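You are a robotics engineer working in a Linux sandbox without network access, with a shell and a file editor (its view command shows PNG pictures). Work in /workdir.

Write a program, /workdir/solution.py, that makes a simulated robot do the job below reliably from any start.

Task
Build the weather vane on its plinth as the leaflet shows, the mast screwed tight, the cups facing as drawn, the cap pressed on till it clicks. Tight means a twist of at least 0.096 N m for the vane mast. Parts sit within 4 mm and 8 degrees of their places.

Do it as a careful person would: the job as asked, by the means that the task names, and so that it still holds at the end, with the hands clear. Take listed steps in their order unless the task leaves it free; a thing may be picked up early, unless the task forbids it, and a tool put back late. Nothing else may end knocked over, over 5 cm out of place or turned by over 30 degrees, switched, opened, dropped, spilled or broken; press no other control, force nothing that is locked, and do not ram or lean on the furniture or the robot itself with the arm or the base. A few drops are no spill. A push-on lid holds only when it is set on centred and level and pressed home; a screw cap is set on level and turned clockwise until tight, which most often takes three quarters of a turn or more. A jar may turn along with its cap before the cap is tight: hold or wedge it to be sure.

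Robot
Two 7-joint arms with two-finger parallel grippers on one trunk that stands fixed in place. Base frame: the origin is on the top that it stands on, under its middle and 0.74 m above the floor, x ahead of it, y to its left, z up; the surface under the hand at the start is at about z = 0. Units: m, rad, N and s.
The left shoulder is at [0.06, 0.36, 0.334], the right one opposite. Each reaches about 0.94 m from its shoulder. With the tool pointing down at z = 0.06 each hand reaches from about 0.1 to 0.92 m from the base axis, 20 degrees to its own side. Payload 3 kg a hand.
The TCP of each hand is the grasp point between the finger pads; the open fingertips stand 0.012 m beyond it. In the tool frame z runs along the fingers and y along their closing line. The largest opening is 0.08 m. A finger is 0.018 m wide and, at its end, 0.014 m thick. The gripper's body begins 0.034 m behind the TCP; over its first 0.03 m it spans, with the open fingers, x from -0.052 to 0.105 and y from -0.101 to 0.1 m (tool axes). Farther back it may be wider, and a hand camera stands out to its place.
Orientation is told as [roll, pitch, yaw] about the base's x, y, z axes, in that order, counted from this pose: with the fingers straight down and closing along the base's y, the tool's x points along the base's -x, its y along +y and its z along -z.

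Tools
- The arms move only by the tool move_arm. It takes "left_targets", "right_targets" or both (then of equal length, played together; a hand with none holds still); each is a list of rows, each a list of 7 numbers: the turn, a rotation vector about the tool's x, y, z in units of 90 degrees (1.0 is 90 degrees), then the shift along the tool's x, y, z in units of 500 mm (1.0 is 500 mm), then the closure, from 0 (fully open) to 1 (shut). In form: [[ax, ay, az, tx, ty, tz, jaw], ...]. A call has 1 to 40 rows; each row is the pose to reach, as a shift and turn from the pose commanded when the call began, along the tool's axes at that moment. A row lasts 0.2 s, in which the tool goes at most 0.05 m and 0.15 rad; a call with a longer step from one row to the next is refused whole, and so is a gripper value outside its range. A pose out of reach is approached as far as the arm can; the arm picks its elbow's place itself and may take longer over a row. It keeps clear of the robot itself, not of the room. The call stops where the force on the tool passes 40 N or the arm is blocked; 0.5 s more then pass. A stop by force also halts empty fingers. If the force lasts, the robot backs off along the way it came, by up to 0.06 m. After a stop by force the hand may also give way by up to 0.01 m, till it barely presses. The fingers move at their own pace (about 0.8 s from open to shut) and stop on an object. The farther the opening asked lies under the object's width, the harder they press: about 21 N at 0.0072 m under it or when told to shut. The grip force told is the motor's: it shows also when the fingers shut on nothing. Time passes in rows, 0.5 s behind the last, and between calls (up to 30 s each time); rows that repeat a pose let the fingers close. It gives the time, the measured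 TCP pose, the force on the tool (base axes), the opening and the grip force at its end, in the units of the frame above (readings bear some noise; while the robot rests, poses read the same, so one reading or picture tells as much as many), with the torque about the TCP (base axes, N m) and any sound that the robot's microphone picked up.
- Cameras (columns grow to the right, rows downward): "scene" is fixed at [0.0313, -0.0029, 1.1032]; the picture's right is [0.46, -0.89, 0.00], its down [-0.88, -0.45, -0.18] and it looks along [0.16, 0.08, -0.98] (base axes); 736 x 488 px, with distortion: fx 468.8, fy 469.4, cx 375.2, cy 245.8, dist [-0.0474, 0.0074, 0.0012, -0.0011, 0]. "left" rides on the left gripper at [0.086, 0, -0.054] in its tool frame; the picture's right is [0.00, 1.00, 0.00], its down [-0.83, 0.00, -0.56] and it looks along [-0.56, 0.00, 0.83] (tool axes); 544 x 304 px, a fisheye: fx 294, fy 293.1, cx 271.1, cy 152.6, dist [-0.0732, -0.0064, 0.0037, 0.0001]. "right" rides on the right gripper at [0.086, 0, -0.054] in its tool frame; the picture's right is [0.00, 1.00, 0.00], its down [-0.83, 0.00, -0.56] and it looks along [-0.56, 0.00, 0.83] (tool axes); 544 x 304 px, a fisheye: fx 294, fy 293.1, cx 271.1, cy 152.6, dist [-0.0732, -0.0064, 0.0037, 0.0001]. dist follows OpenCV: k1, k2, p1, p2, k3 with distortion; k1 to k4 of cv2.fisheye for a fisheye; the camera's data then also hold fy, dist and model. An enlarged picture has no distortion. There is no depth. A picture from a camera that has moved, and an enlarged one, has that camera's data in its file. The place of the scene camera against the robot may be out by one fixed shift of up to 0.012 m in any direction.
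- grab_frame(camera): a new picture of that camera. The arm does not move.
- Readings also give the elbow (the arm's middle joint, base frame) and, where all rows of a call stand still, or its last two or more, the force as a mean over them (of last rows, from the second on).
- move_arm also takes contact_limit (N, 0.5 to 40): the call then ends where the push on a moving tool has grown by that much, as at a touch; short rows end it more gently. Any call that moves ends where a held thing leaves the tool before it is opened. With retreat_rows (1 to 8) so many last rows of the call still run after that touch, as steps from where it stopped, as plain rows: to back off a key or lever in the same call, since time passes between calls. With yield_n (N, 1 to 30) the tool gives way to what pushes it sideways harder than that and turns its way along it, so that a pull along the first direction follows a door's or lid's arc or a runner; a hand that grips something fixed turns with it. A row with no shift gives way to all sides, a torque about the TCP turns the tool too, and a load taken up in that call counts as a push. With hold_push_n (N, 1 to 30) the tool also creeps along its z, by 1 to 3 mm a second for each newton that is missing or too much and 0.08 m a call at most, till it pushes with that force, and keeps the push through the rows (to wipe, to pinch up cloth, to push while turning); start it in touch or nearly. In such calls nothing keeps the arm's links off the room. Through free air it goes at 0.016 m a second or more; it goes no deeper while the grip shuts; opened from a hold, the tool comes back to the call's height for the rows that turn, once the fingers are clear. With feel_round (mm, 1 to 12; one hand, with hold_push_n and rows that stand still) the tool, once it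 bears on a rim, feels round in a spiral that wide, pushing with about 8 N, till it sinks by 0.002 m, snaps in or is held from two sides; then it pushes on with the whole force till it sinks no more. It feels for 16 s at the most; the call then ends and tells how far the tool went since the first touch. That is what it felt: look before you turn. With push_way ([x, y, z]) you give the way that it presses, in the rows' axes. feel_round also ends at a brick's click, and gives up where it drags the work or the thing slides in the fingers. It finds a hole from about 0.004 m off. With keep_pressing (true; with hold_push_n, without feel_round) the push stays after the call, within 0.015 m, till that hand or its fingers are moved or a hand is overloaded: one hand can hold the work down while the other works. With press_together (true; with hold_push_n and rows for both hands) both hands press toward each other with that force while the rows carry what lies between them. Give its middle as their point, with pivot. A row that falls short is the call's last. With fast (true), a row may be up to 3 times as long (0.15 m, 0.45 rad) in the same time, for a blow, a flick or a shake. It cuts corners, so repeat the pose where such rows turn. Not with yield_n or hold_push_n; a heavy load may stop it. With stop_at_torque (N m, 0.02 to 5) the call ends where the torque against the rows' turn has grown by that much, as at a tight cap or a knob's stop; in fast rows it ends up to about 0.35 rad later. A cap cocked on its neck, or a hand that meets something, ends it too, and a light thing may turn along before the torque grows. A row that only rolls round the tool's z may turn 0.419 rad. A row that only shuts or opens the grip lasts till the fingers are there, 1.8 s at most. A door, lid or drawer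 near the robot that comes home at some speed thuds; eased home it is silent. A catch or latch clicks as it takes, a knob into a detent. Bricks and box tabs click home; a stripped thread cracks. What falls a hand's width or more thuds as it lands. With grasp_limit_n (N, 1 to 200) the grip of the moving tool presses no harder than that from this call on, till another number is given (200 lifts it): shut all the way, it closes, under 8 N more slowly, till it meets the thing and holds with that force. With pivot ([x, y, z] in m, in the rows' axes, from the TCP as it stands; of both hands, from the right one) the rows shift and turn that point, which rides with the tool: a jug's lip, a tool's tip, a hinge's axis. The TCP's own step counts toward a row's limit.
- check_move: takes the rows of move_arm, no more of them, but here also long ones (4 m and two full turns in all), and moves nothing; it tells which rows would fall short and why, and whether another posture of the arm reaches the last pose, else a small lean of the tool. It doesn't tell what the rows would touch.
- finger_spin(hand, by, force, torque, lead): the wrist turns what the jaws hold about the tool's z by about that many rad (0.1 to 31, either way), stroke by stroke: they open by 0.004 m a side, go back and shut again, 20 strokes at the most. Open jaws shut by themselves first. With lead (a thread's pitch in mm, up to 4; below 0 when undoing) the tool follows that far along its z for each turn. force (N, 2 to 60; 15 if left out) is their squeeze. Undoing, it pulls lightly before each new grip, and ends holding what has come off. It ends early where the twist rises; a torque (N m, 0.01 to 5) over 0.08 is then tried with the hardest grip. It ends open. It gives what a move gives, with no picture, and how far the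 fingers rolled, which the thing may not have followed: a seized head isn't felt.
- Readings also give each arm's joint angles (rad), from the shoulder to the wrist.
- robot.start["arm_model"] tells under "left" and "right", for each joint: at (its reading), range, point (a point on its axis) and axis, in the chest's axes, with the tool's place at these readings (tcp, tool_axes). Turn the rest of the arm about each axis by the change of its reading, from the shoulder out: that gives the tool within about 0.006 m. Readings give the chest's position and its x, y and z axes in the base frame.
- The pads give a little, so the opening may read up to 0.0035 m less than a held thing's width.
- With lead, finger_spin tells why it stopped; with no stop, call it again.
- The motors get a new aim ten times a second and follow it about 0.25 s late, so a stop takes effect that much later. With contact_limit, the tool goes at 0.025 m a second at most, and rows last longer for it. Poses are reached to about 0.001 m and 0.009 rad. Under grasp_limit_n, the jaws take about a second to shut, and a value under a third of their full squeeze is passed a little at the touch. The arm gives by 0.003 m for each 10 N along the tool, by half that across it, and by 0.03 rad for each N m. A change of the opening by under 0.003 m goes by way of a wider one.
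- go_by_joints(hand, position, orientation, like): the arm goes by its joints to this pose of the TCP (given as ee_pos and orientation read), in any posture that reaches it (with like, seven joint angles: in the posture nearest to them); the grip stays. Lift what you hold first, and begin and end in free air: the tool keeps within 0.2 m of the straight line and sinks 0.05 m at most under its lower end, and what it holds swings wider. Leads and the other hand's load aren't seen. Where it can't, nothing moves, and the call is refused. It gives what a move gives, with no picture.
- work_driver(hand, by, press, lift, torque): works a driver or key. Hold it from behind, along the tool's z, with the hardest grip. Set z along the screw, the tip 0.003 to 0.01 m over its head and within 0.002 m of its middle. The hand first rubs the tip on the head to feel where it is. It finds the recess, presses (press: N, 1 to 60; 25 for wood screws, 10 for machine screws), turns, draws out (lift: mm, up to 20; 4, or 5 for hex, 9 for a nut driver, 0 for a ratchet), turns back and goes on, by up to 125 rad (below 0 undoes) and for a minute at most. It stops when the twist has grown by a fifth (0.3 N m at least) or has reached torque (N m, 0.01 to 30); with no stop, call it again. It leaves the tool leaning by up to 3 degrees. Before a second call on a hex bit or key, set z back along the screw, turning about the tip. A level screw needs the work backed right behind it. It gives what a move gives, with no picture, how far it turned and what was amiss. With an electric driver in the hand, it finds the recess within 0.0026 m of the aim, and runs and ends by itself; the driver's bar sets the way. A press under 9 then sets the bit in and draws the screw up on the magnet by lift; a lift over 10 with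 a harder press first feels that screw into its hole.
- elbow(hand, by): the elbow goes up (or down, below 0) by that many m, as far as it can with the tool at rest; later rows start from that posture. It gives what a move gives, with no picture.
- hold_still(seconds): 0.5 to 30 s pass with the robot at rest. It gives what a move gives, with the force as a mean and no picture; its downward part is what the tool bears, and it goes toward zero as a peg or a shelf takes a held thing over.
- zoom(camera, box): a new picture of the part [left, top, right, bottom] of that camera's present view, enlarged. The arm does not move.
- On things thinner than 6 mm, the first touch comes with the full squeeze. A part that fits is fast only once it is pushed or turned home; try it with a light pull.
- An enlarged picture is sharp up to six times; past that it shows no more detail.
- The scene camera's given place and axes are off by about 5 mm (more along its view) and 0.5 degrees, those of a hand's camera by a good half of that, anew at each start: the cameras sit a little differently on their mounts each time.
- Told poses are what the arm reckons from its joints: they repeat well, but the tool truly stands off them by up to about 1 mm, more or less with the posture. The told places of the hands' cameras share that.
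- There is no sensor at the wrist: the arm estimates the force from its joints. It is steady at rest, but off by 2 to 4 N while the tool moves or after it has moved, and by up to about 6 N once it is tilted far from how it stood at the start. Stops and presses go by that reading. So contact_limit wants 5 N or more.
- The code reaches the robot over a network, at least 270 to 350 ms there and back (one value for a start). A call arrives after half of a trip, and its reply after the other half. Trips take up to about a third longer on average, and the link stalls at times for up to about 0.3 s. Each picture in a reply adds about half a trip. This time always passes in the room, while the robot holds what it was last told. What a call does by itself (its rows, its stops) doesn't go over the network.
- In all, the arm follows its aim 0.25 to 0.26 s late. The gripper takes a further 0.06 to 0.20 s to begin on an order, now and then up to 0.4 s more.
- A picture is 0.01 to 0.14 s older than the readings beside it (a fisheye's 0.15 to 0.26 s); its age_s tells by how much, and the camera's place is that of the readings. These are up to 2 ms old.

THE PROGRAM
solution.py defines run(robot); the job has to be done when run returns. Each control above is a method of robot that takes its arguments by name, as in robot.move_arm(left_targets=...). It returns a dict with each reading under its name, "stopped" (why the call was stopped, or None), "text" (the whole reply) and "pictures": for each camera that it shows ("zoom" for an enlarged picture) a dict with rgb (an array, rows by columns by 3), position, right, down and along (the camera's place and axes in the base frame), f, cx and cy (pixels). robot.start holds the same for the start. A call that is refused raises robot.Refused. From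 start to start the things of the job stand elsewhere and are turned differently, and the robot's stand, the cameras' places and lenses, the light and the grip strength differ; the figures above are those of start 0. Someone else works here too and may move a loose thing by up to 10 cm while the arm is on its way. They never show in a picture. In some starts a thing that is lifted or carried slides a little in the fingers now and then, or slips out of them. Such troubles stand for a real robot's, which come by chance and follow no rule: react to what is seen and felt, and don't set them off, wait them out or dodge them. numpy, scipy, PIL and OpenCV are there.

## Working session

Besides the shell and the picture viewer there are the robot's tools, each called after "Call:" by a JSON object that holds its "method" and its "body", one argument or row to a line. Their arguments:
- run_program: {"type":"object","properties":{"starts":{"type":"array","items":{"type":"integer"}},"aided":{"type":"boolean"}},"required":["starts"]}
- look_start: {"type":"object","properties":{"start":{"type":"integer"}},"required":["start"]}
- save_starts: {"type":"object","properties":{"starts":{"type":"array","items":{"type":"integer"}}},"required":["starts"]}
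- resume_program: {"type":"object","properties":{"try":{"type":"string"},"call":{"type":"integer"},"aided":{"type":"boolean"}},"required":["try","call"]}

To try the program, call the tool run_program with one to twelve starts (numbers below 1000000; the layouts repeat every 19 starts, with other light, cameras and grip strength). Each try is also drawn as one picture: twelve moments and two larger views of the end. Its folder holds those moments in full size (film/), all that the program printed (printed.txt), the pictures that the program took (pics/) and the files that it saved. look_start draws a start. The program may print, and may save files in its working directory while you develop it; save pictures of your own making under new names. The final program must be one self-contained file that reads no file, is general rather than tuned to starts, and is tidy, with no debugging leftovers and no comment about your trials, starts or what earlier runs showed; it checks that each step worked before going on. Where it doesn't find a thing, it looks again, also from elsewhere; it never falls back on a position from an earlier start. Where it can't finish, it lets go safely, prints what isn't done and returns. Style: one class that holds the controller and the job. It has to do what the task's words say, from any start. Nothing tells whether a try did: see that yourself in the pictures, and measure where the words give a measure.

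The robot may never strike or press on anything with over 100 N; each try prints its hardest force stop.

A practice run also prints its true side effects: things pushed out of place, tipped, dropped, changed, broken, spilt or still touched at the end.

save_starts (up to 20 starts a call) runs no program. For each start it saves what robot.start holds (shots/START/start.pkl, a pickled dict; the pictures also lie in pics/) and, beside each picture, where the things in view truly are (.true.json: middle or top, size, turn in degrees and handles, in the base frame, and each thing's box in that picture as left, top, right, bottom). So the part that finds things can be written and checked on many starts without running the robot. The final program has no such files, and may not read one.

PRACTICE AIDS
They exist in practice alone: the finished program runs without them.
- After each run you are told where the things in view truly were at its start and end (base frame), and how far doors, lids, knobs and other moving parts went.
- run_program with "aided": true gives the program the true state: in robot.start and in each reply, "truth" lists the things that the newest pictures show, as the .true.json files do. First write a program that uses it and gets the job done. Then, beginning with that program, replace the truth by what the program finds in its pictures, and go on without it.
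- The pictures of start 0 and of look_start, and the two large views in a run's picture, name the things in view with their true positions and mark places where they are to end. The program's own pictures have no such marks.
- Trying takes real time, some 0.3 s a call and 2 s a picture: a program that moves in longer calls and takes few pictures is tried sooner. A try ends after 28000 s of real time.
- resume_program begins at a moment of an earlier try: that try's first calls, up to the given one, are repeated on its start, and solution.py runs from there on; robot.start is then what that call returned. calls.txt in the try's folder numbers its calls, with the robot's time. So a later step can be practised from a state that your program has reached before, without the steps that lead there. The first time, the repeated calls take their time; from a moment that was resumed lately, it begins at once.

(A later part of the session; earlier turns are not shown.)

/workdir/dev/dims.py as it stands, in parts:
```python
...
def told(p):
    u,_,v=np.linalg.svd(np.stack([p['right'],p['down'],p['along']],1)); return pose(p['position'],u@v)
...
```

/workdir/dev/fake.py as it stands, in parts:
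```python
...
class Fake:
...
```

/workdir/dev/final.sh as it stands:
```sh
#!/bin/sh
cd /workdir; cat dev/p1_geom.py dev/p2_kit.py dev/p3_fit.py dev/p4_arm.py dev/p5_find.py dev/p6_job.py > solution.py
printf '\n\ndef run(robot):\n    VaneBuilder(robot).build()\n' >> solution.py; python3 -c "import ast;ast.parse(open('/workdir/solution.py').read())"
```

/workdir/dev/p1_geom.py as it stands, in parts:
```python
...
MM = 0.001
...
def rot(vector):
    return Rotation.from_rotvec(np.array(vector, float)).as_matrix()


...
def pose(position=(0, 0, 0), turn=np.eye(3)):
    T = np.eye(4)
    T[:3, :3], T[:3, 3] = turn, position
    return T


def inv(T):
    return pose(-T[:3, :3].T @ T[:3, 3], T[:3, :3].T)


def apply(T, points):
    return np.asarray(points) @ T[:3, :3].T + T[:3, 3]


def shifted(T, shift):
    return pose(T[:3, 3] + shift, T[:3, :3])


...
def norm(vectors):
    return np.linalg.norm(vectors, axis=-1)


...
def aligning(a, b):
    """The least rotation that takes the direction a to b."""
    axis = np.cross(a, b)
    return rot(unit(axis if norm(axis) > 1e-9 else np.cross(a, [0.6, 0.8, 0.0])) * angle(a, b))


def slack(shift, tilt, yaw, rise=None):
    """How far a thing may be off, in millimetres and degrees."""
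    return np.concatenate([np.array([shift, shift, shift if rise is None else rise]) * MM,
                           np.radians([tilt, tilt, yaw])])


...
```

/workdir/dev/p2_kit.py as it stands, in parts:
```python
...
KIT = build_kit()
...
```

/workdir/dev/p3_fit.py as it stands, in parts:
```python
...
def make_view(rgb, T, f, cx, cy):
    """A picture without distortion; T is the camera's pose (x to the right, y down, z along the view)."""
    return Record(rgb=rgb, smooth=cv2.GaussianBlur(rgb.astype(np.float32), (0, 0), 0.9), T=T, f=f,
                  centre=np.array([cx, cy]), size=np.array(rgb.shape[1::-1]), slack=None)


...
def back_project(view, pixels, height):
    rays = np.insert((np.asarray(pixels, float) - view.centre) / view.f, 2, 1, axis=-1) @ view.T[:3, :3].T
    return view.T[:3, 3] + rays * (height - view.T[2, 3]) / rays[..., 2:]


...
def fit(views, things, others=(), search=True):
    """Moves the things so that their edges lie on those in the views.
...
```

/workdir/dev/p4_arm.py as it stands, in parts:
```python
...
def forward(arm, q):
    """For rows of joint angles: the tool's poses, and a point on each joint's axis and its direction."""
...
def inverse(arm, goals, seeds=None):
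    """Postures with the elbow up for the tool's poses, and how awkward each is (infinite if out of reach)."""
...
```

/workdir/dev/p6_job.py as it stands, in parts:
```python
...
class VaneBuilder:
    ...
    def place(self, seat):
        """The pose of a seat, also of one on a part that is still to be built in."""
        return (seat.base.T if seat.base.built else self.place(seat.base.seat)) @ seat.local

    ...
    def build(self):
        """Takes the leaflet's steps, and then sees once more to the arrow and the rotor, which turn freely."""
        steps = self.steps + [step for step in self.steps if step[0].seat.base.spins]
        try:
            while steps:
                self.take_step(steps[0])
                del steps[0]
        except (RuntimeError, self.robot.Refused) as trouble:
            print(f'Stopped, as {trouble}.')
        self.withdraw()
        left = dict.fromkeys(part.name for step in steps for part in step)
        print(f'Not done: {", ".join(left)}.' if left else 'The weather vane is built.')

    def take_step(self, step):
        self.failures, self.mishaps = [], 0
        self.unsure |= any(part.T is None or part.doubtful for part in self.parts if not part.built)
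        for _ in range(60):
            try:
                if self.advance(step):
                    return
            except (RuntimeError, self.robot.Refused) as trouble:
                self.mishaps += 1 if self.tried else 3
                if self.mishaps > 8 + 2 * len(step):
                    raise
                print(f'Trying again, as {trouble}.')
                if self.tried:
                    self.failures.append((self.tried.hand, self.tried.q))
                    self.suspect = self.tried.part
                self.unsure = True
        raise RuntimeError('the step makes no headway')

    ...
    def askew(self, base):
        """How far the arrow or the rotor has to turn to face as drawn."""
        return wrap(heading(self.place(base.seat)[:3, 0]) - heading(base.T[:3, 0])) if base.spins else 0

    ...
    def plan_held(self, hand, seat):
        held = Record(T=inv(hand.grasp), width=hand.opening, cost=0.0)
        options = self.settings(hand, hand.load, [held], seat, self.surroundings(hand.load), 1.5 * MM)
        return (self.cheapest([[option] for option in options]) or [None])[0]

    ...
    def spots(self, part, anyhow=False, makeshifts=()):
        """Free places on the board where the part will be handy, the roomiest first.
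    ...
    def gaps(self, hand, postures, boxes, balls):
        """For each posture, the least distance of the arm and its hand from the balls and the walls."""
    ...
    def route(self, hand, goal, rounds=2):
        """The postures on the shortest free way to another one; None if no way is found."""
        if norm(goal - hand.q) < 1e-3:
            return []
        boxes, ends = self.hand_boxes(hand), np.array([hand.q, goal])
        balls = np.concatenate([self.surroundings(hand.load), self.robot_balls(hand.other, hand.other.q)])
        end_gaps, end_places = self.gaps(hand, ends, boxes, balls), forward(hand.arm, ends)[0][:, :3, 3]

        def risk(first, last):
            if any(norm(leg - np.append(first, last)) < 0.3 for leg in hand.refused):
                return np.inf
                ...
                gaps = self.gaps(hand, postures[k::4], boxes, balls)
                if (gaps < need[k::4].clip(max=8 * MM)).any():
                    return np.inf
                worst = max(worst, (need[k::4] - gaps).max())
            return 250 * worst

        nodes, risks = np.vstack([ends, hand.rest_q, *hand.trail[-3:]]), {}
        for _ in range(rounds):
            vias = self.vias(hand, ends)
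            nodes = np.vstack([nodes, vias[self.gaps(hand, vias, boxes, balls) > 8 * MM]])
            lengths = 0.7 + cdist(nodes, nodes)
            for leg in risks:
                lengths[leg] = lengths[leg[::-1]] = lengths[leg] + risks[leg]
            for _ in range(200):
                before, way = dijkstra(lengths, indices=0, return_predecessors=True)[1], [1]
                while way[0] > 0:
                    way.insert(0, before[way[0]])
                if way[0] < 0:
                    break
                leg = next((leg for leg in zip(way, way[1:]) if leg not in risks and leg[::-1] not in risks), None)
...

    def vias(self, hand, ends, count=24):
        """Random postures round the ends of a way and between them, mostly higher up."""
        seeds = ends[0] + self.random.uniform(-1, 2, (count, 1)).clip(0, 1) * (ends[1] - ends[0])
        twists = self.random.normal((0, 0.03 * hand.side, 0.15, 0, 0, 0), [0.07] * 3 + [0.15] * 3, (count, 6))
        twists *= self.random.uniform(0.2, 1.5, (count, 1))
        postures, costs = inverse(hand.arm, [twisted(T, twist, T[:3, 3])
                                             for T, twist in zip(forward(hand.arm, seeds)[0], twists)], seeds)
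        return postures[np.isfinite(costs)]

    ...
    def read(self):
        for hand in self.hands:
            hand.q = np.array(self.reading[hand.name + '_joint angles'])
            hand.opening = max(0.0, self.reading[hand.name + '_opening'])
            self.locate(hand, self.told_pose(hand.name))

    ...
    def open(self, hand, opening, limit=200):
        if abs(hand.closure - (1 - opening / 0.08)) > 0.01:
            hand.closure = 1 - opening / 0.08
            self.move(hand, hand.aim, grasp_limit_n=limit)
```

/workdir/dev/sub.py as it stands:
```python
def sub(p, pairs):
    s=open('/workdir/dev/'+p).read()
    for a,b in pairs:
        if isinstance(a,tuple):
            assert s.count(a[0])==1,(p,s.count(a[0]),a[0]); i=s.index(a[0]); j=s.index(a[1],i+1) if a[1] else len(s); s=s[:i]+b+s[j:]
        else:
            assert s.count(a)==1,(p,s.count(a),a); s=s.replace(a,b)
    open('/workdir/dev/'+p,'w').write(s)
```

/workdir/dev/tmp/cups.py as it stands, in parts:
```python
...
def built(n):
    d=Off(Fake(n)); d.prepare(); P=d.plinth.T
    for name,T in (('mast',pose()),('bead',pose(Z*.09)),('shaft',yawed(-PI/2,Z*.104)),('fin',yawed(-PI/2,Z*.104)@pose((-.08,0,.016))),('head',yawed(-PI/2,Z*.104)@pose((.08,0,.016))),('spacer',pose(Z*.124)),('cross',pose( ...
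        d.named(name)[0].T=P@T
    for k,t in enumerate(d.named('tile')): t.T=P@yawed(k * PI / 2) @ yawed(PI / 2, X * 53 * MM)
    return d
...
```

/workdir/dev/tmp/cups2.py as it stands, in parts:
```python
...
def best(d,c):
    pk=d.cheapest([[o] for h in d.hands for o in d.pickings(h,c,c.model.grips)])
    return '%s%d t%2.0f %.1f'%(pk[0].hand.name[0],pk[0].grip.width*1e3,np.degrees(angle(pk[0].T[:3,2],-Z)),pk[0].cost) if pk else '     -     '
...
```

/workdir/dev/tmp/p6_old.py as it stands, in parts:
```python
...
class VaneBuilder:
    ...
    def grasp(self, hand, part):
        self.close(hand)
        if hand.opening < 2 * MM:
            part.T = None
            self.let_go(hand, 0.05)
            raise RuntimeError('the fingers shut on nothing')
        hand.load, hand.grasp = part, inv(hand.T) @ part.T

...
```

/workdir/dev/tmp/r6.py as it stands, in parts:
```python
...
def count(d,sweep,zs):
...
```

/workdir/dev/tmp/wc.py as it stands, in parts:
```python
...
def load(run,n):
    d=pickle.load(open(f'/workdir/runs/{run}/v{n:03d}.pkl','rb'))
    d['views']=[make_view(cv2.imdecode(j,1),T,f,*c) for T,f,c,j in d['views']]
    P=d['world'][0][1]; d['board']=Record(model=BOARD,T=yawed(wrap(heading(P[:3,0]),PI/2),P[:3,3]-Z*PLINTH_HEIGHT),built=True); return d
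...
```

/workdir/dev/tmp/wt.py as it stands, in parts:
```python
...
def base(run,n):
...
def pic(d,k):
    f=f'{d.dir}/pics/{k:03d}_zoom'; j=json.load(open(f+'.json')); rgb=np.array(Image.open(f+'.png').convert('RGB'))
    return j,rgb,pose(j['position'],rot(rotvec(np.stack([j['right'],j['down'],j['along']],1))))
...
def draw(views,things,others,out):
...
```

```bash
cd /workdir; ls runs/024_start108/film; cat dev/p5_find.py
```

```text
00_0s.png
01_55s.png
02_140s.png
03_177s.png
04_338s.png
05_421s.png
06_585s.png
07_742s.png
08_1038s.png
09_1309s.png
10_1751s.png
11_1909s.png


# ---------------------------------------------------------------------------------------------- finding things

# Lightness, red less green and green less blue, as logarithms counted from the board's colour; then their spreads.
COLOURS = {'board': ((-0.06, -0.01, -0.01), (0.15, 0.035, 0.035)), 'black': ((-0.8, 0.02, 0.0), (0.3, 0.04, 0.04)),
           'white': ((0.5, 0.06, 0.05), (0.3, 0.045, 0.055)), 'wood': ((0.15, 0.16, 0.28), (0.4, 0.06, 0.08)),
           'brown': ((-0.12, 0.34, 0.25), (0.25, 0.05, 0.06)), 'red': ((-0.25, 0.85, 0.08), (0.5, 0.25, 0.08)),
           'yellow': ((-0.2, 0.22, 0.95), (0.6, 0.07, 0.22)), 'blue': ((-0.3, -0.24, -0.42), (0.4, 0.08, 0.13)),
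           'green': ((-0.25, -0.42, 0.38), (0.5, 0.13, 0.13))}
RIM = np.ones((9, 9), np.uint8)


def lies_over(thing, points):
    """Which of the points are straight over the thing's bounding box."""
    middle, half = bounds(thing.model.corners)
    return (np.abs(apply(inv(thing.T), points) - middle) < half)[..., :2].all(-1)


def outlined(view, region):
    """The pixels of a region that lie between sharp edges: what shows of a white thing on the pale table."""
    grey = np.uint8((np.log(view.smooth.mean(2) + 10) - 3.6).clip(0, 2) * 127)
    edges = cv2.Canny(grey, 14, 30, L2gradient=True) & region
    _, labels, boxes, _ = cv2.connectedComponentsWithStats(cv2.dilate(edges, RIM))
    filled = np.zeros_like(edges)
    for label in np.flatnonzero(boxes[:, 2:4].max(1) < 170):
        cv2.fillConvexPoly(filled, cv2.convexHull(cv2.findNonZero(edges * (labels == label))), 1)
    return filled > 0


def classify(view, board, wide=False):
    """Gives the view a map for each colour, and `open`: the pixels over the board or, if wide, the table round it."""
    pixels = np.stack(np.meshgrid(*map(np.arange, view.size)), 2)
    top, foot = (back_project(view, pixels, board.T[2, 3] - depth) for depth in (0, BOARD_HEIGHT))
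    inner = lies_over(board, top)
    outer = lies_over(Record(model=TABLE, T=board.T), foot) & ~inner & ~lies_over(board, foot) & wide
    table = cv2.erode(np.uint8(outer), RIM, iterations=2)
    view.open, logs = cv2.erode(np.uint8(inner), RIM[:3, :3]) | table, np.log(view.smooth + 10)
    for region in inner, outer:
        logs[region] -= np.median(logs[region], 0) if region.any() else 0
    shade = logs @ np.float32([[1 / 3, 1, 0], [1 / 3, -1, 1], [1 / 3, 0, -1]])
    light = cv2.medianBlur(np.uint8(128 + 100 * (shade[..., 0] * view.open).clip(-1, 1)), 121)
    shade[..., 0] -= ((light - 128.0) / 100).clip(-0.4, 0.2)
    odds = np.array([(1 + (((shade - mean) / spread) ** 2).sum(2) / 10) ** -7 / spread.prod()
                     for mean, spread in np.float32(list(COLOURS.values()))])
    view.maps = dict(zip(COLOURS, odds / odds.sum(0)))
    glare, pale = view.smooth[..., :2].min(2) > 235, view.smooth[..., 2] > 222
    view.maps['white'][glare], view.maps['wood'][glare] = pale[glare], ~pale[glare]
    view.maps['white'][outlined(view, table) & (norm(shade / (1, 0.15, 0.15)) < 1)] = 1


def cover(view, T, solids):
    """The silhouette of some solids with a margin, and the pixel at its top left."""
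    outlines = [project(view, apply(T, solid)).clip(-300, 850) for solid in solids
                if apply(inv(view.T) @ T, solid)[:, 2].min() > 0.03]
    corners = np.concatenate(outlines or [[(0, 0)]]).astype(int)
    low, high = corners.min(0) - 6, corners.max(0) + 7
    mask = np.zeros((high - low)[::-1], np.uint8)
    for outline in outlines:
        cv2.fillConvexPoly(mask, cv2.convexHull(np.int32((outline - low) * 8)), 1, shift=3)
    return mask, low


def window(image, corner, size):
    """A part of an image, with zeros beyond its border."""
    return cv2.warpAffine(image, np.float32([[1, 0, -corner[0]], [0, 1, -corner[1]]]), tuple(map(int, size)))


def blot(view, thing):
    """Marks the pixels of a known thing as telling nothing about any other."""
    mask, corner = cover(view, thing.T, thing.model.solids)
    view.open &= 1 - window(cv2.dilate(mask, RIM[:4, :4]), -corner, view.size)


def overlap(view, colour, mask, corner, reach=(0, 0)):
    """For shifts of a silhouette: the area in it that has the colour, and the area that tells for or against it."""
    frame = corner - reach, np.add(mask.shape[::-1], np.multiply(reach, 2))
    shown = np.float32(window(view.open, *frame))
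    tint = window(view.maps[colour], *frame) * shown
    inside, visible, beside = [
        cv2.matchTemplate(image, np.float32(template), cv2.TM_CCORR) if any(reach) else np.vdot(image, template)
        for image, template in ((tint, mask), (shown, mask), (tint, cv2.dilate(mask, RIM) - mask))]
    return inside / (mask.sum() + 1), (visible + 0.8 * beside) / (mask.sum() + 1)


def agreement(views, thing):
    """How well the colours in the views bear out a thing's pose (0 to 1), and in how many views' worth it shows."""
    middle, inside, shown = apply(thing.T, thing.model.middle), 0, 0
    for view in views:
        margin = 1.5 * view.f * thing.model.radius / norm(middle - view.T[:3, 3])
        if (np.abs(project(view, middle) - view.size / 2) < view.size / 2 + margin).all():
            silhouette = cover(view, thing.T, thing.model.dyed)
            inside, shown = np.add((inside, shown), overlap(view, thing.colour, *silhouette))
    return inside / (shown + 0.1), shown


def showing(m, turn):
    """The model of what shows of a resting part: if it stands, its peg may be in a holder."""
    return m.body if turn[2, 2] > 0.9 else m


def guesses(view, thing, ground, count):
    """For each patch of the thing's colour and each way to rest, so many poses that explain the patch best."""
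    m = thing.model
    middle, half = bounds(np.concatenate(m.dyed))

    def resting(pixel, stance):
        point = back_project(view, pixel, 0.04)
        for _ in range(2):
            point = back_project(view, pixel, ground(point) + ((middle - m.corners) @ stance[2]).max())
        return point

    patches = cv2.morphologyEx(np.uint8(view.maps[thing.colour] > 0.5) & view.open, cv2.MORPH_CLOSE, RIM[:5, :5])
    for left, top, width, height, area in cv2.connectedComponentsWithStats(patches)[2][1:]:
        centre = np.array([left + width / 2, top + height / 2])
        span = 2 * norm(half) * view.f / norm(back_project(view, centre, 0.02) - view.T[:3, 3])
        for stances in m.stances if np.hypot(width, height) > 0.3 * span else ():
            point, solids, scored = resting(centre, stances[0]), showing(m, stances[0]).dyed, []
            for stance in stances:
                mask, corner = cover(view, pose(point - stance @ middle, stance), solids)
                if area > 0.25 * mask.sum():
                    reach = np.abs(np.subtract(mask.shape[::-1], (width + 12, height + 12))) // 2 + 4
                    inside, shown = overlap(view, thing.colour, mask, corner, reach)
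                    _, score, _, at = cv2.minMaxLoc(inside / np.maximum(shown, 0.7))
                    scored.append((score, centre + at - reach, stance))
            for score, pixel, stance in heapq.nlargest(count, scored, key=lambda item: item[0]):
                if score > 0.3:
                    yield pose(resting(pixel, stance) - stance @ middle, stance)


def tumbled(views, thing, start):
    """The poses near a given one, but turned any way, that suit the colours best: for a thing that leans on others."""
    def placed(T):
        return Record(model=thing.model, colour=thing.colour, T=T)

    random, best = np.random.default_rng(0), [start]
    views = heapq.nlargest(5, views, key=lambda view: agreement([view], placed(start))[1] * random.uniform(0.7, 1))
    for count, shift, turn in (150, 10, 0), (900, 2, 2), (400, 4, 0.3), (300, 2.5, 0.15), (300, 1.2, 0.07):
        twists = random.normal(0, [shift * MM] * 3 + [turn] * 3, (count, 6))
        best += [twisted(T, twist, apply(T, thing.model.middle)) for T, twist in zip(itertools.cycle(best), twists)]
        best = heapq.nlargest(8, best, key=lambda T: agreement(views, placed(T))[0])
    return best


def gap_between(m, first, second):
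    """How far two poses of a model differ: the least shift of a corner that takes one to the other."""
    return min(norm(apply(first @ same, m.corners[::7]) - apply(second, m.corners[::7])).max() for same in m.same)


def find(views, thing, others, ground, last_seen=(), seats=(), thorough=False, count=3):
    """The best pose of a thing in the views by colours and edges, as a record with a score."""
    def candidate(T, leeway=None):
        return Record(model=showing(thing.model, T), colour=thing.colour, T=T, slack=leeway)

    def belief(T):
        return agreement(views, candidate(T))[0] * (1 if T[2, 2] > 0.9 else 0.9)

    def sources():
        yield last_seen, 1.15
        poses = [*seats, *(T for view in views for T in guesses(view, thing, ground, count))]
        yield poses, 1
        if thorough and poses:
            yield tumbled(views, thing, max(poses, key=belief)), 0.9

    best, enough = Record(score=0), 0.7 if thorough else 0.6
    for poses, trust in sources():
        tried = []
        for T in sorted(poses, key=belief, reverse=True):
            if len(tried) >= count ** 2 or belief(T) < max(0.25, 0.8 * best.score):
                break
            if all(gap_between(thing.model, T, other) > 2 * MM + 0.1 * thing.model.radius for other in tried):
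                tried.append(T)
                for leeway, share in (slack(2.5, 0.4, 6, 1), trust), (slack(3, 5, 6, 3), 0.8):
                    trial = candidate(T, leeway)
                    fit([view for view in views if agreement([view], trial)[1] > 0.2], [trial], others)
                    trial.score = share * trial.match * belief(trial.T)
                    best = max(best, trial, key=lambda trial: trial.score)
                    if best.score > enough:
                        break
        if best.score > enough:
            break
    return best
```

View /workdir/runs/024_start108/film.png

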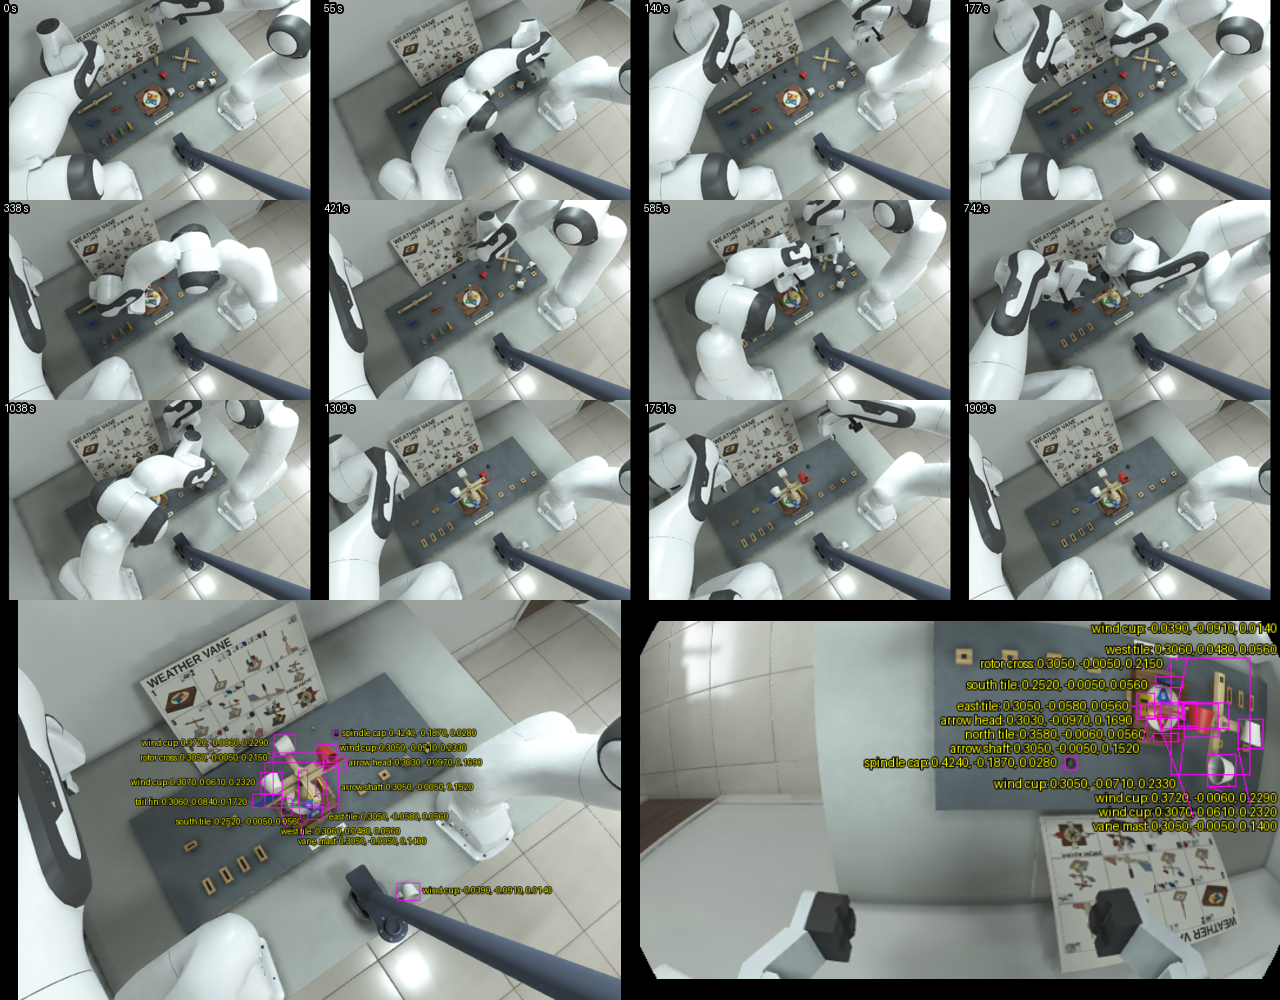

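```bash
cd /workdir; cat > dev/tmp/carry.py <<'E'
import sys,io,contextlib
args=sys.argv[1:]; __name__='x'; exec(open('/workdir/dev/fake.py').read())
R=[]
class C(Off):
    def follow(s,hand,route,end):
        if hand.load and len(route):
            way=np.vstack([hand.q,route]); P=[]; L=[]
            for a,b in zip(way,way[1:]):
                p=(forward(hand.arm,np.linspace(a,b,15))[0]@hand.grasp)[:,:3,3]; P.append(p); L.append(norm(np.diff(p,axis=0)).sum())
            P=np.concatenate(P); R.append((hand.load.name,len(route),sum(L),max(L),P[:,2].max(),P[:,2].mean(),P[:,0].min(),P[:,0].max(),np.abs(np.diff(way,axis=0)).max(1).sum(),max(P[0,2],P[-1,2])))
        return super().follow(hand,route,end)
os.chdir('/tmp'); c=time.process_time()
for n in map(int,args):
    d=C(Fake(n)); d.c0=0
    with contextlib.redirect_stdout(io.StringIO()) as f: d.build()
    print(n,f.getvalue().strip().split('\n')[-1][-40:],'trouble',f.getvalue().count('Trying'))
print('cpu',time.process_time()-c)
print('name n legs len maxleg zmax(mean,max) zmean xmin(mean,min) xmax(max) jointsum zend')
for name in KIT:
    r=np.array([x[1:] for x in R if x[0]==name])
    if len(r): print(f'{name:7s}{len(r):3d} {r[:,0].mean():.1f} {r[:,1].mean():.2f} {r[:,2].mean():.2f}  {r[:,3].mean():.2f} {r[:,3].max():.2f}  {r[:,4].mean():.2f}  {r[:,5].mean():.2f} {r[:,5].min():.2f}  {r[:,6].max():.2f}  {r[:,7].mean():.1f} {r[:,8].mean():.2f}')
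E
(timeout 560 python3 dev/tmp/carry.py 0 1 2 3 4 > /tmp/a.txt 2>&1 &) ; timeout 560 python3 dev/tmp/carry.py 5 7 8 9 13 > /tmp/b.txt 2>&1; sleep 10; cat /tmp/a.txt /tmp/b.txt
```

```text
0 0 tilt 0 c0.1 The weather vane is built. trouble 0
1 0 tilt 0 c0.1 The weather vane is built. trouble 0
2 0 tilt 0 c0.1 The weather vane is built. trouble 0
3 0 tilt 0 c0.1 The weather vane is built. trouble 0
4 0 tilt 0 c0.1 The weather vane is built. trouble 0
cpu 283.13141620199997
name n legs len maxleg zmax(mean,max) zmean xmin(mean,min) xmax(max) jointsum zend
mast     5 1.4 0.22 0.20  0.09 0.11  0.08  0.30 0.30  0.47  0.5 0.08
tile    22 2.3 0.52 0.29  0.26 0.46  0.16  0.24 0.18  0.46  1.4 0.08
bead     5 2.0 0.32 0.22  0.27 0.29  0.21  0.30 0.30  0.47  1.1 0.26
shaft    6 1.7 0.53 0.38  0.25 0.31  0.19  0.32 0.30  0.51  1.8 0.23
fin      6 2.0 0.32 0.26  0.19 0.23  0.16  0.27 0.21  0.39  1.1 0.17
head     5 2.2 0.55 0.32  0.34 0.42  0.24  0.30 0.27  0.46  1.3 0.19
spacer   5 2.0 0.29 0.23  0.27 0.27  0.22  0.31 0.30  0.47  0.8 0.26
cross    5 2.4 0.51 0.33  0.33 0.41  0.24  0.28 0.22  0.42  1.2 0.26
cup     27 1.7 0.39 0.30  0.24 0.36  0.18  0.26 0.19  0.47  1.7 0.20
cap     10 2.0 0.42 0.26  0.25 0.40  0.18  0.34 0.28  0.49  1.3 0.16
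5 0 tilt 0 c0.1 The weather vane is built. trouble 0
7 0 tilt 0 c0.1 The weather vane is built. trouble 0
8 0 tilt 0 c0.1 The weather vane is built. trouble 0
9 0 tilt 0 c0.1 The weather vane is built. trouble 0
13 0 tilt 0 c0.1 The weather vane is built. trouble 3
cpu 357.42639528499996
name n legs len maxleg zmax(mean,max) zmean xmin(mean,min) xmax(max) jointsum zend
mast     5 1.2 0.22 0.20  0.09 0.12  0.08  0.31 0.30  0.47  0.5 0.08
tile    21 2.6 0.57 0.31  0.25 0.49  0.16  0.24 0.22  0.53  1.4 0.08
bead     5 2.0 0.33 0.23  0.28 0.31  0.21  0.31 0.31  0.48  1.0 0.26
shaft    5 2.6 0.51 0.34  0.27 0.29  0.20  0.31 0.30  0.47  2.2 0.26
fin      5 2.0 0.31 0.23  0.20 0.23  0.17  0.31 0.30  0.42  0.7 0.19
head     5 2.0 0.51 0.31  0.31 0.37  0.23  0.31 0.30  0.48  1.3 0.19
spacer   5 2.0 0.33 0.21  0.28 0.32  0.21  0.31 0.30  0.48  0.9 0.26
cross    5 2.2 0.46 0.31  0.30 0.31  0.22  0.30 0.28  0.43  1.1 0.26
cup     25 1.9 0.46 0.33  0.29 0.44  0.20  0.26 0.19  0.50  1.6 0.21
cap     10 2.3 0.54 0.33  0.27 0.36  0.19  0.34 0.30  0.49  1.7 0.16
```

```bash
cd /workdir; python3 - <<'E'
exec(open('/workdir/dev/sub.py').read())
sub('p6_job.py',[
("""        \"\"\"The postures on the shortest free way to another one; None if no way is found.\"\"\"
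""","""        \"\"\"The postures on a short free way to another one, a low way with a load; None if no way is found.\"\"\"
"""),
("""            vias = self.vias(hand, ends)
            nodes = np.vstack([nodes, vias[self.gaps(hand, vias, boxes, balls) > 8 * MM]])
            lengths = 0.7 + cdist(nodes, nodes)
""","""            vias = self.vias(hand, ends, 48 if hand.load else 24)
            nodes = np.vstack([nodes, vias[self.gaps(hand, vias, boxes, balls) > 8 * MM]])
            heights = (forward(hand.arm, nodes)[0][:, 2, 3] - 0.15).clip(min=0) * bool(hand.load)
            lengths = 0.7 + cdist(nodes, nodes) + 5 * (heights + heights[:, None])
"""),
("""    def vias(self, hand, ends, count=24):
""","""    def vias(self, hand, ends, count):
"""),
("""                self.mishaps += 1 if self.tried else 3
                if self.mishaps > 8 + 2 * len(step):
""","""                self.mishaps += 1 if self.tried else 4
                if self.mishaps > 14 + 2 * len(step):
"""),
("""        for _ in range(60):
""","""        for _ in range(100):
"""),
("""        left = dict.fromkeys(part.name for step in steps for part in step)
        print(f'Not done: {", ".join(left)}.' if left else 'The weather vane is built.')
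""","""        left = [f'the {part.colour} {part.name}' for part in self.parts if not part.built]
        left += [f'facing the {part.name}' for part in self.parts if part.built and abs(self.askew(part)) > 0.05]
        left += [f'checking the {step[0].name}' for step in steps[:1] if all(part.built for part in step)]
        print(f'Not done: {", ".join(left)}.' if left else 'The weather vane is built.')
"""),
])
E
(timeout 570 python3 dev/tmp/carry.py 0 1 2 3 4 > /tmp/a.txt 2>&1 &) ; timeout 570 python3 dev/tmp/carry.py 5 7 8 9 13 > /tmp/b.txt 2>&1; sleep 5; cat /tmp/a.txt /tmp/b.txt
```

```text
0 0 tilt 0 c0.1 The weather vane is built. trouble 0
1 0 tilt 0 c0.1 The weather vane is built. trouble 0
2 0 tilt 0 c0.1 The weather vane is built. trouble 0
3 0 tilt 0 c0.1 The weather vane is built. trouble 0
4 0 tilt 0 c0.1 The weather vane is built. trouble 0
cpu 299.452231774
name n legs len maxleg zmax(mean,max) zmean xmin(mean,min) xmax(max) jointsum zend
mast     5 1.4 0.24 0.22  0.09 0.10  0.08  0.30 0.30  0.47  0.6 0.08
tile    22 2.2 0.45 0.28  0.19 0.39  0.13  0.24 0.16  0.46  1.4 0.08
bead     5 2.0 0.33 0.22  0.26 0.28  0.19  0.30 0.30  0.50  1.1 0.26
shaft    5 1.8 0.54 0.39  0.26 0.26  0.19  0.31 0.30  0.48  2.2 0.26
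fin      5 1.6 0.32 0.26  0.19 0.19  0.14  0.30 0.30  0.45  0.9 0.19
head     5 2.6 0.44 0.28  0.26 0.33  0.20  0.30 0.30  0.42  1.1 0.19
spacer   5 1.8 0.34 0.24  0.26 0.26  0.16  0.31 0.30  0.51  0.9 0.26
cross    5 2.2 0.45 0.32  0.30 0.38  0.22  0.30 0.28  0.43  1.0 0.26
cup     27 1.7 0.34 0.26  0.21 0.34  0.16  0.26 0.18  0.44  1.9 0.20
cap     10 2.2 0.47 0.29  0.22 0.32  0.17  0.29 0.24  0.47  1.2 0.16
5 0 tilt 0 c0.1 The weather vane is built. trouble 0
7 0 tilt 0 c0.1 The weather vane is built. trouble 0
8 0 tilt 0 c0.1 The weather vane is built. trouble 0
9 0 tilt 0 c0.1 The weather vane is built. trouble 0
13 0 tilt 0 c0.1 The weather vane is built. trouble 3
cpu 356.10617274099997
name n legs len maxleg zmax(mean,max) zmean xmin(mean,min) xmax(max) jointsum zend
mast     5 1.2 0.22 0.21  0.09 0.11  0.08  0.31 0.30  0.47  0.5 0.08
tile    21 2.3 0.46 0.29  0.20 0.32  0.14  0.24 0.19  0.42  1.3 0.08
bead     5 2.0 0.32 0.20  0.26 0.26  0.19  0.31 0.31  0.51  1.2 0.26
shaft    5 2.0 0.56 0.39  0.26 0.26  0.19  0.31 0.30  0.49  2.1 0.26
fin      5 1.8 0.33 0.25  0.19 0.19  0.14  0.31 0.30  0.42  0.8 0.19
head     5 2.6 0.45 0.28  0.25 0.31  0.19  0.31 0.30  0.47  1.1 0.19
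spacer   5 2.0 0.31 0.20  0.26 0.26  0.17  0.31 0.30  0.50  0.8 0.26
cross    5 2.0 0.54 0.37  0.31 0.38  0.24  0.30 0.29  0.51  1.2 0.26
cup     25 1.8 0.41 0.29  0.24 0.34  0.18  0.26 0.16  0.46  1.6 0.21
cap     10 2.1 0.47 0.29  0.23 0.32  0.16  0.33 0.29  0.51  1.8 0.16
```

```bash
cd /workdir; cat > dev/tmp/t112.py <<'E'
import sys; sys.argv=['x']
exec(open('/workdir/dev/tmp/wt.py').read())
d=base('024',112); hand=d.hands[0]
for p in d.parts:
    if p.name!='cap' and not (p.name=='cup' and p.colour=='red'): p.T=d.place(p.seat); p.built=True
cup=[p for p in d.parts if p.name=='cup' and p.colour=='red'][0]
j,rgb,cam=pic(d,556); v=make_view(rgb,cam@inv(d.told['left'])@hand.mount,j['f'],j['cx'],j['cy'])
c=back_project(v,np.array([v.size[0]*.58,v.size[1]*.5]),0.02); best=None
for yaw in np.radians(np.arange(0,360,15)):
    R=rot(Z*yaw)@aligning(-X,-Z); th=Record(model=cup.model,T=pose(c-R@np.array([0,0,.025]),R),slack=slack(4,2,8,2)); fit([v],[th])
    if best is None or th.match>best.match: best=th
print(best.match,best.T[:3,3])
tool=pic(d,561)[2]@inv(d.told['left']); hand.q=inverse(hand.arm,tool)[0][0]; hand.T=hand.aim=tool; hand.other.q=hand.other.rest_q
cup.lay=best.T; cup.T=shifted(best.T,Z*.05); hand.load=cup; hand.grasp=inv(tool)@cup.T; hand.opening=.041
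for k,kw in enumerate([{},dict(anyhow=True),dict(anyhow=True,makeshifts=[-cup.lay[2,:3],hand.grasp[2,:3]])]):
    t=time.process_time(); r=[d.plan_held(hand,s) for s in d.spots(cup,**kw)]; print(k,len(r),sum(o is not None for o in r),[round(o.cost,1) for o in r if o][:5],round(time.process_time()-t))
E
python3 dev/tmp/t112.py 2>&1 | tail -8
```

```text
0.2063533216714859 [ 0.52023727 -0.23440732  0.01892459]
0 21 0 [] 9
1 35 5 [np.float64(1.2), np.float64(0.6), np.float64(2.4), np.float64(1.0), np.float64(0.6)] 1
2 36 15 [np.float64(1.0), np.float64(1.6), np.float64(0.7), np.float64(0.3), np.float64(0.7)] 1
```

```bash
cd /workdir; python3 - <<'E'
s=open('dev/tmp/t112.py').read()
s=s.replace("for yaw in np.radians(np.arange(0,360,15)):\n","for yaw,z in itertools.product(np.radians(np.arange(0,360,15)),(.016,.035)):\n    c=back_project(v,np.array([v.size[0]*.58,v.size[1]*.49]),z)\n")
s=s.replace("print(best.match,best.T[:3,3])","print(best.match,best.T[:3,3],apply(inv(pic(d,561)[2]@inv(d.told['left'])),apply(best.T,(0.017,0,.025))+Z*.05))")
open('dev/tmp/t112.py','w').write(s)
E
python3 dev/tmp/t112.py 2>&1 | tail -8
```

```text
0.2299724519252777 [ 0.51708647 -0.24848091  0.03246604] [-0.01148837  0.00359163 -0.01000805]
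0 20 0 [] 9
1 36 3 [np.float64(1.1), np.float64(1.0), np.float64(0.9)] 1
2 37 13 [np.float64(1.2), np.float64(0.6), np.float64(0.8), np.float64(2.0), np.float64(0.6)] 1
```

```bash
cd /workdir; python3 - <<'E'
s=open('dev/tmp/t112.py').read()
a=s.index("c=back_project(v,np.array([v.size[0]*.58,v.size[1]*.5])"); b=s.index("print(best.match")
s=s[:a]+'''tool=pic(d,561)[2]@inv(d.told['left']); c=apply(shifted(tool,-Z*.05),Z*.003); best=None; print('pad',c,tool[:3,2])
for yaw,z in itertools.product(np.radians(np.arange(0,360,15)),(0,.008,.016)):
    R=rot(Z*yaw)@aligning(-X,-Z); th=Record(model=cup.model,T=pose(c-Z*z-R@np.array([0,0,.025]),R),slack=slack(5,3,8,3)); fit([v],[th])
    if best is None or th.match>best.match: best=th
draw([v],[best],[],'/tmp/m.png')
'''+s[b:]
open('dev/tmp/t112.py','w').write(s)
E
python3 dev/tmp/t112.py 2>&1 | tail -8
```

```text
pad [ 0.48851993 -0.27172014  0.04128476] [-0.15818479 -0.1183194  -0.9802949 ]
0.24984069168567657 [ 0.51510558 -0.26395604  0.04825323] [ 0.00318207 -0.00043998 -0.01842849]
0 19 0 [] 9
1 37 3 [np.float64(1.3), np.float64(1.7), np.float64(0.7)] 1
2 35 14 [np.float64(2.6), np.float64(1.2), np.float64(0.6), np.float64(1.5), np.float64(2.3)] 1
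```

```bash
cd /workdir; sh dev/final.sh; cat dev/final.sh; awk 'length>120' solution.py | wc -l; python3 -m pyflakes solution.py 2>&1 | head
```

```text
#!/bin/sh
cd /workdir; cat dev/p1_geom.py dev/p2_kit.py dev/p3_fit.py dev/p4_arm.py dev/p5_find.py dev/p6_job.py > solution.py
printf '\n\ndef run(robot):\n    VaneBuilder(robot).build()\n' >> solution.py; python3 -c "import ast;ast.parse(open('/workdir/solution.py').read())"
0
python3.13: No module named pyflakes
```

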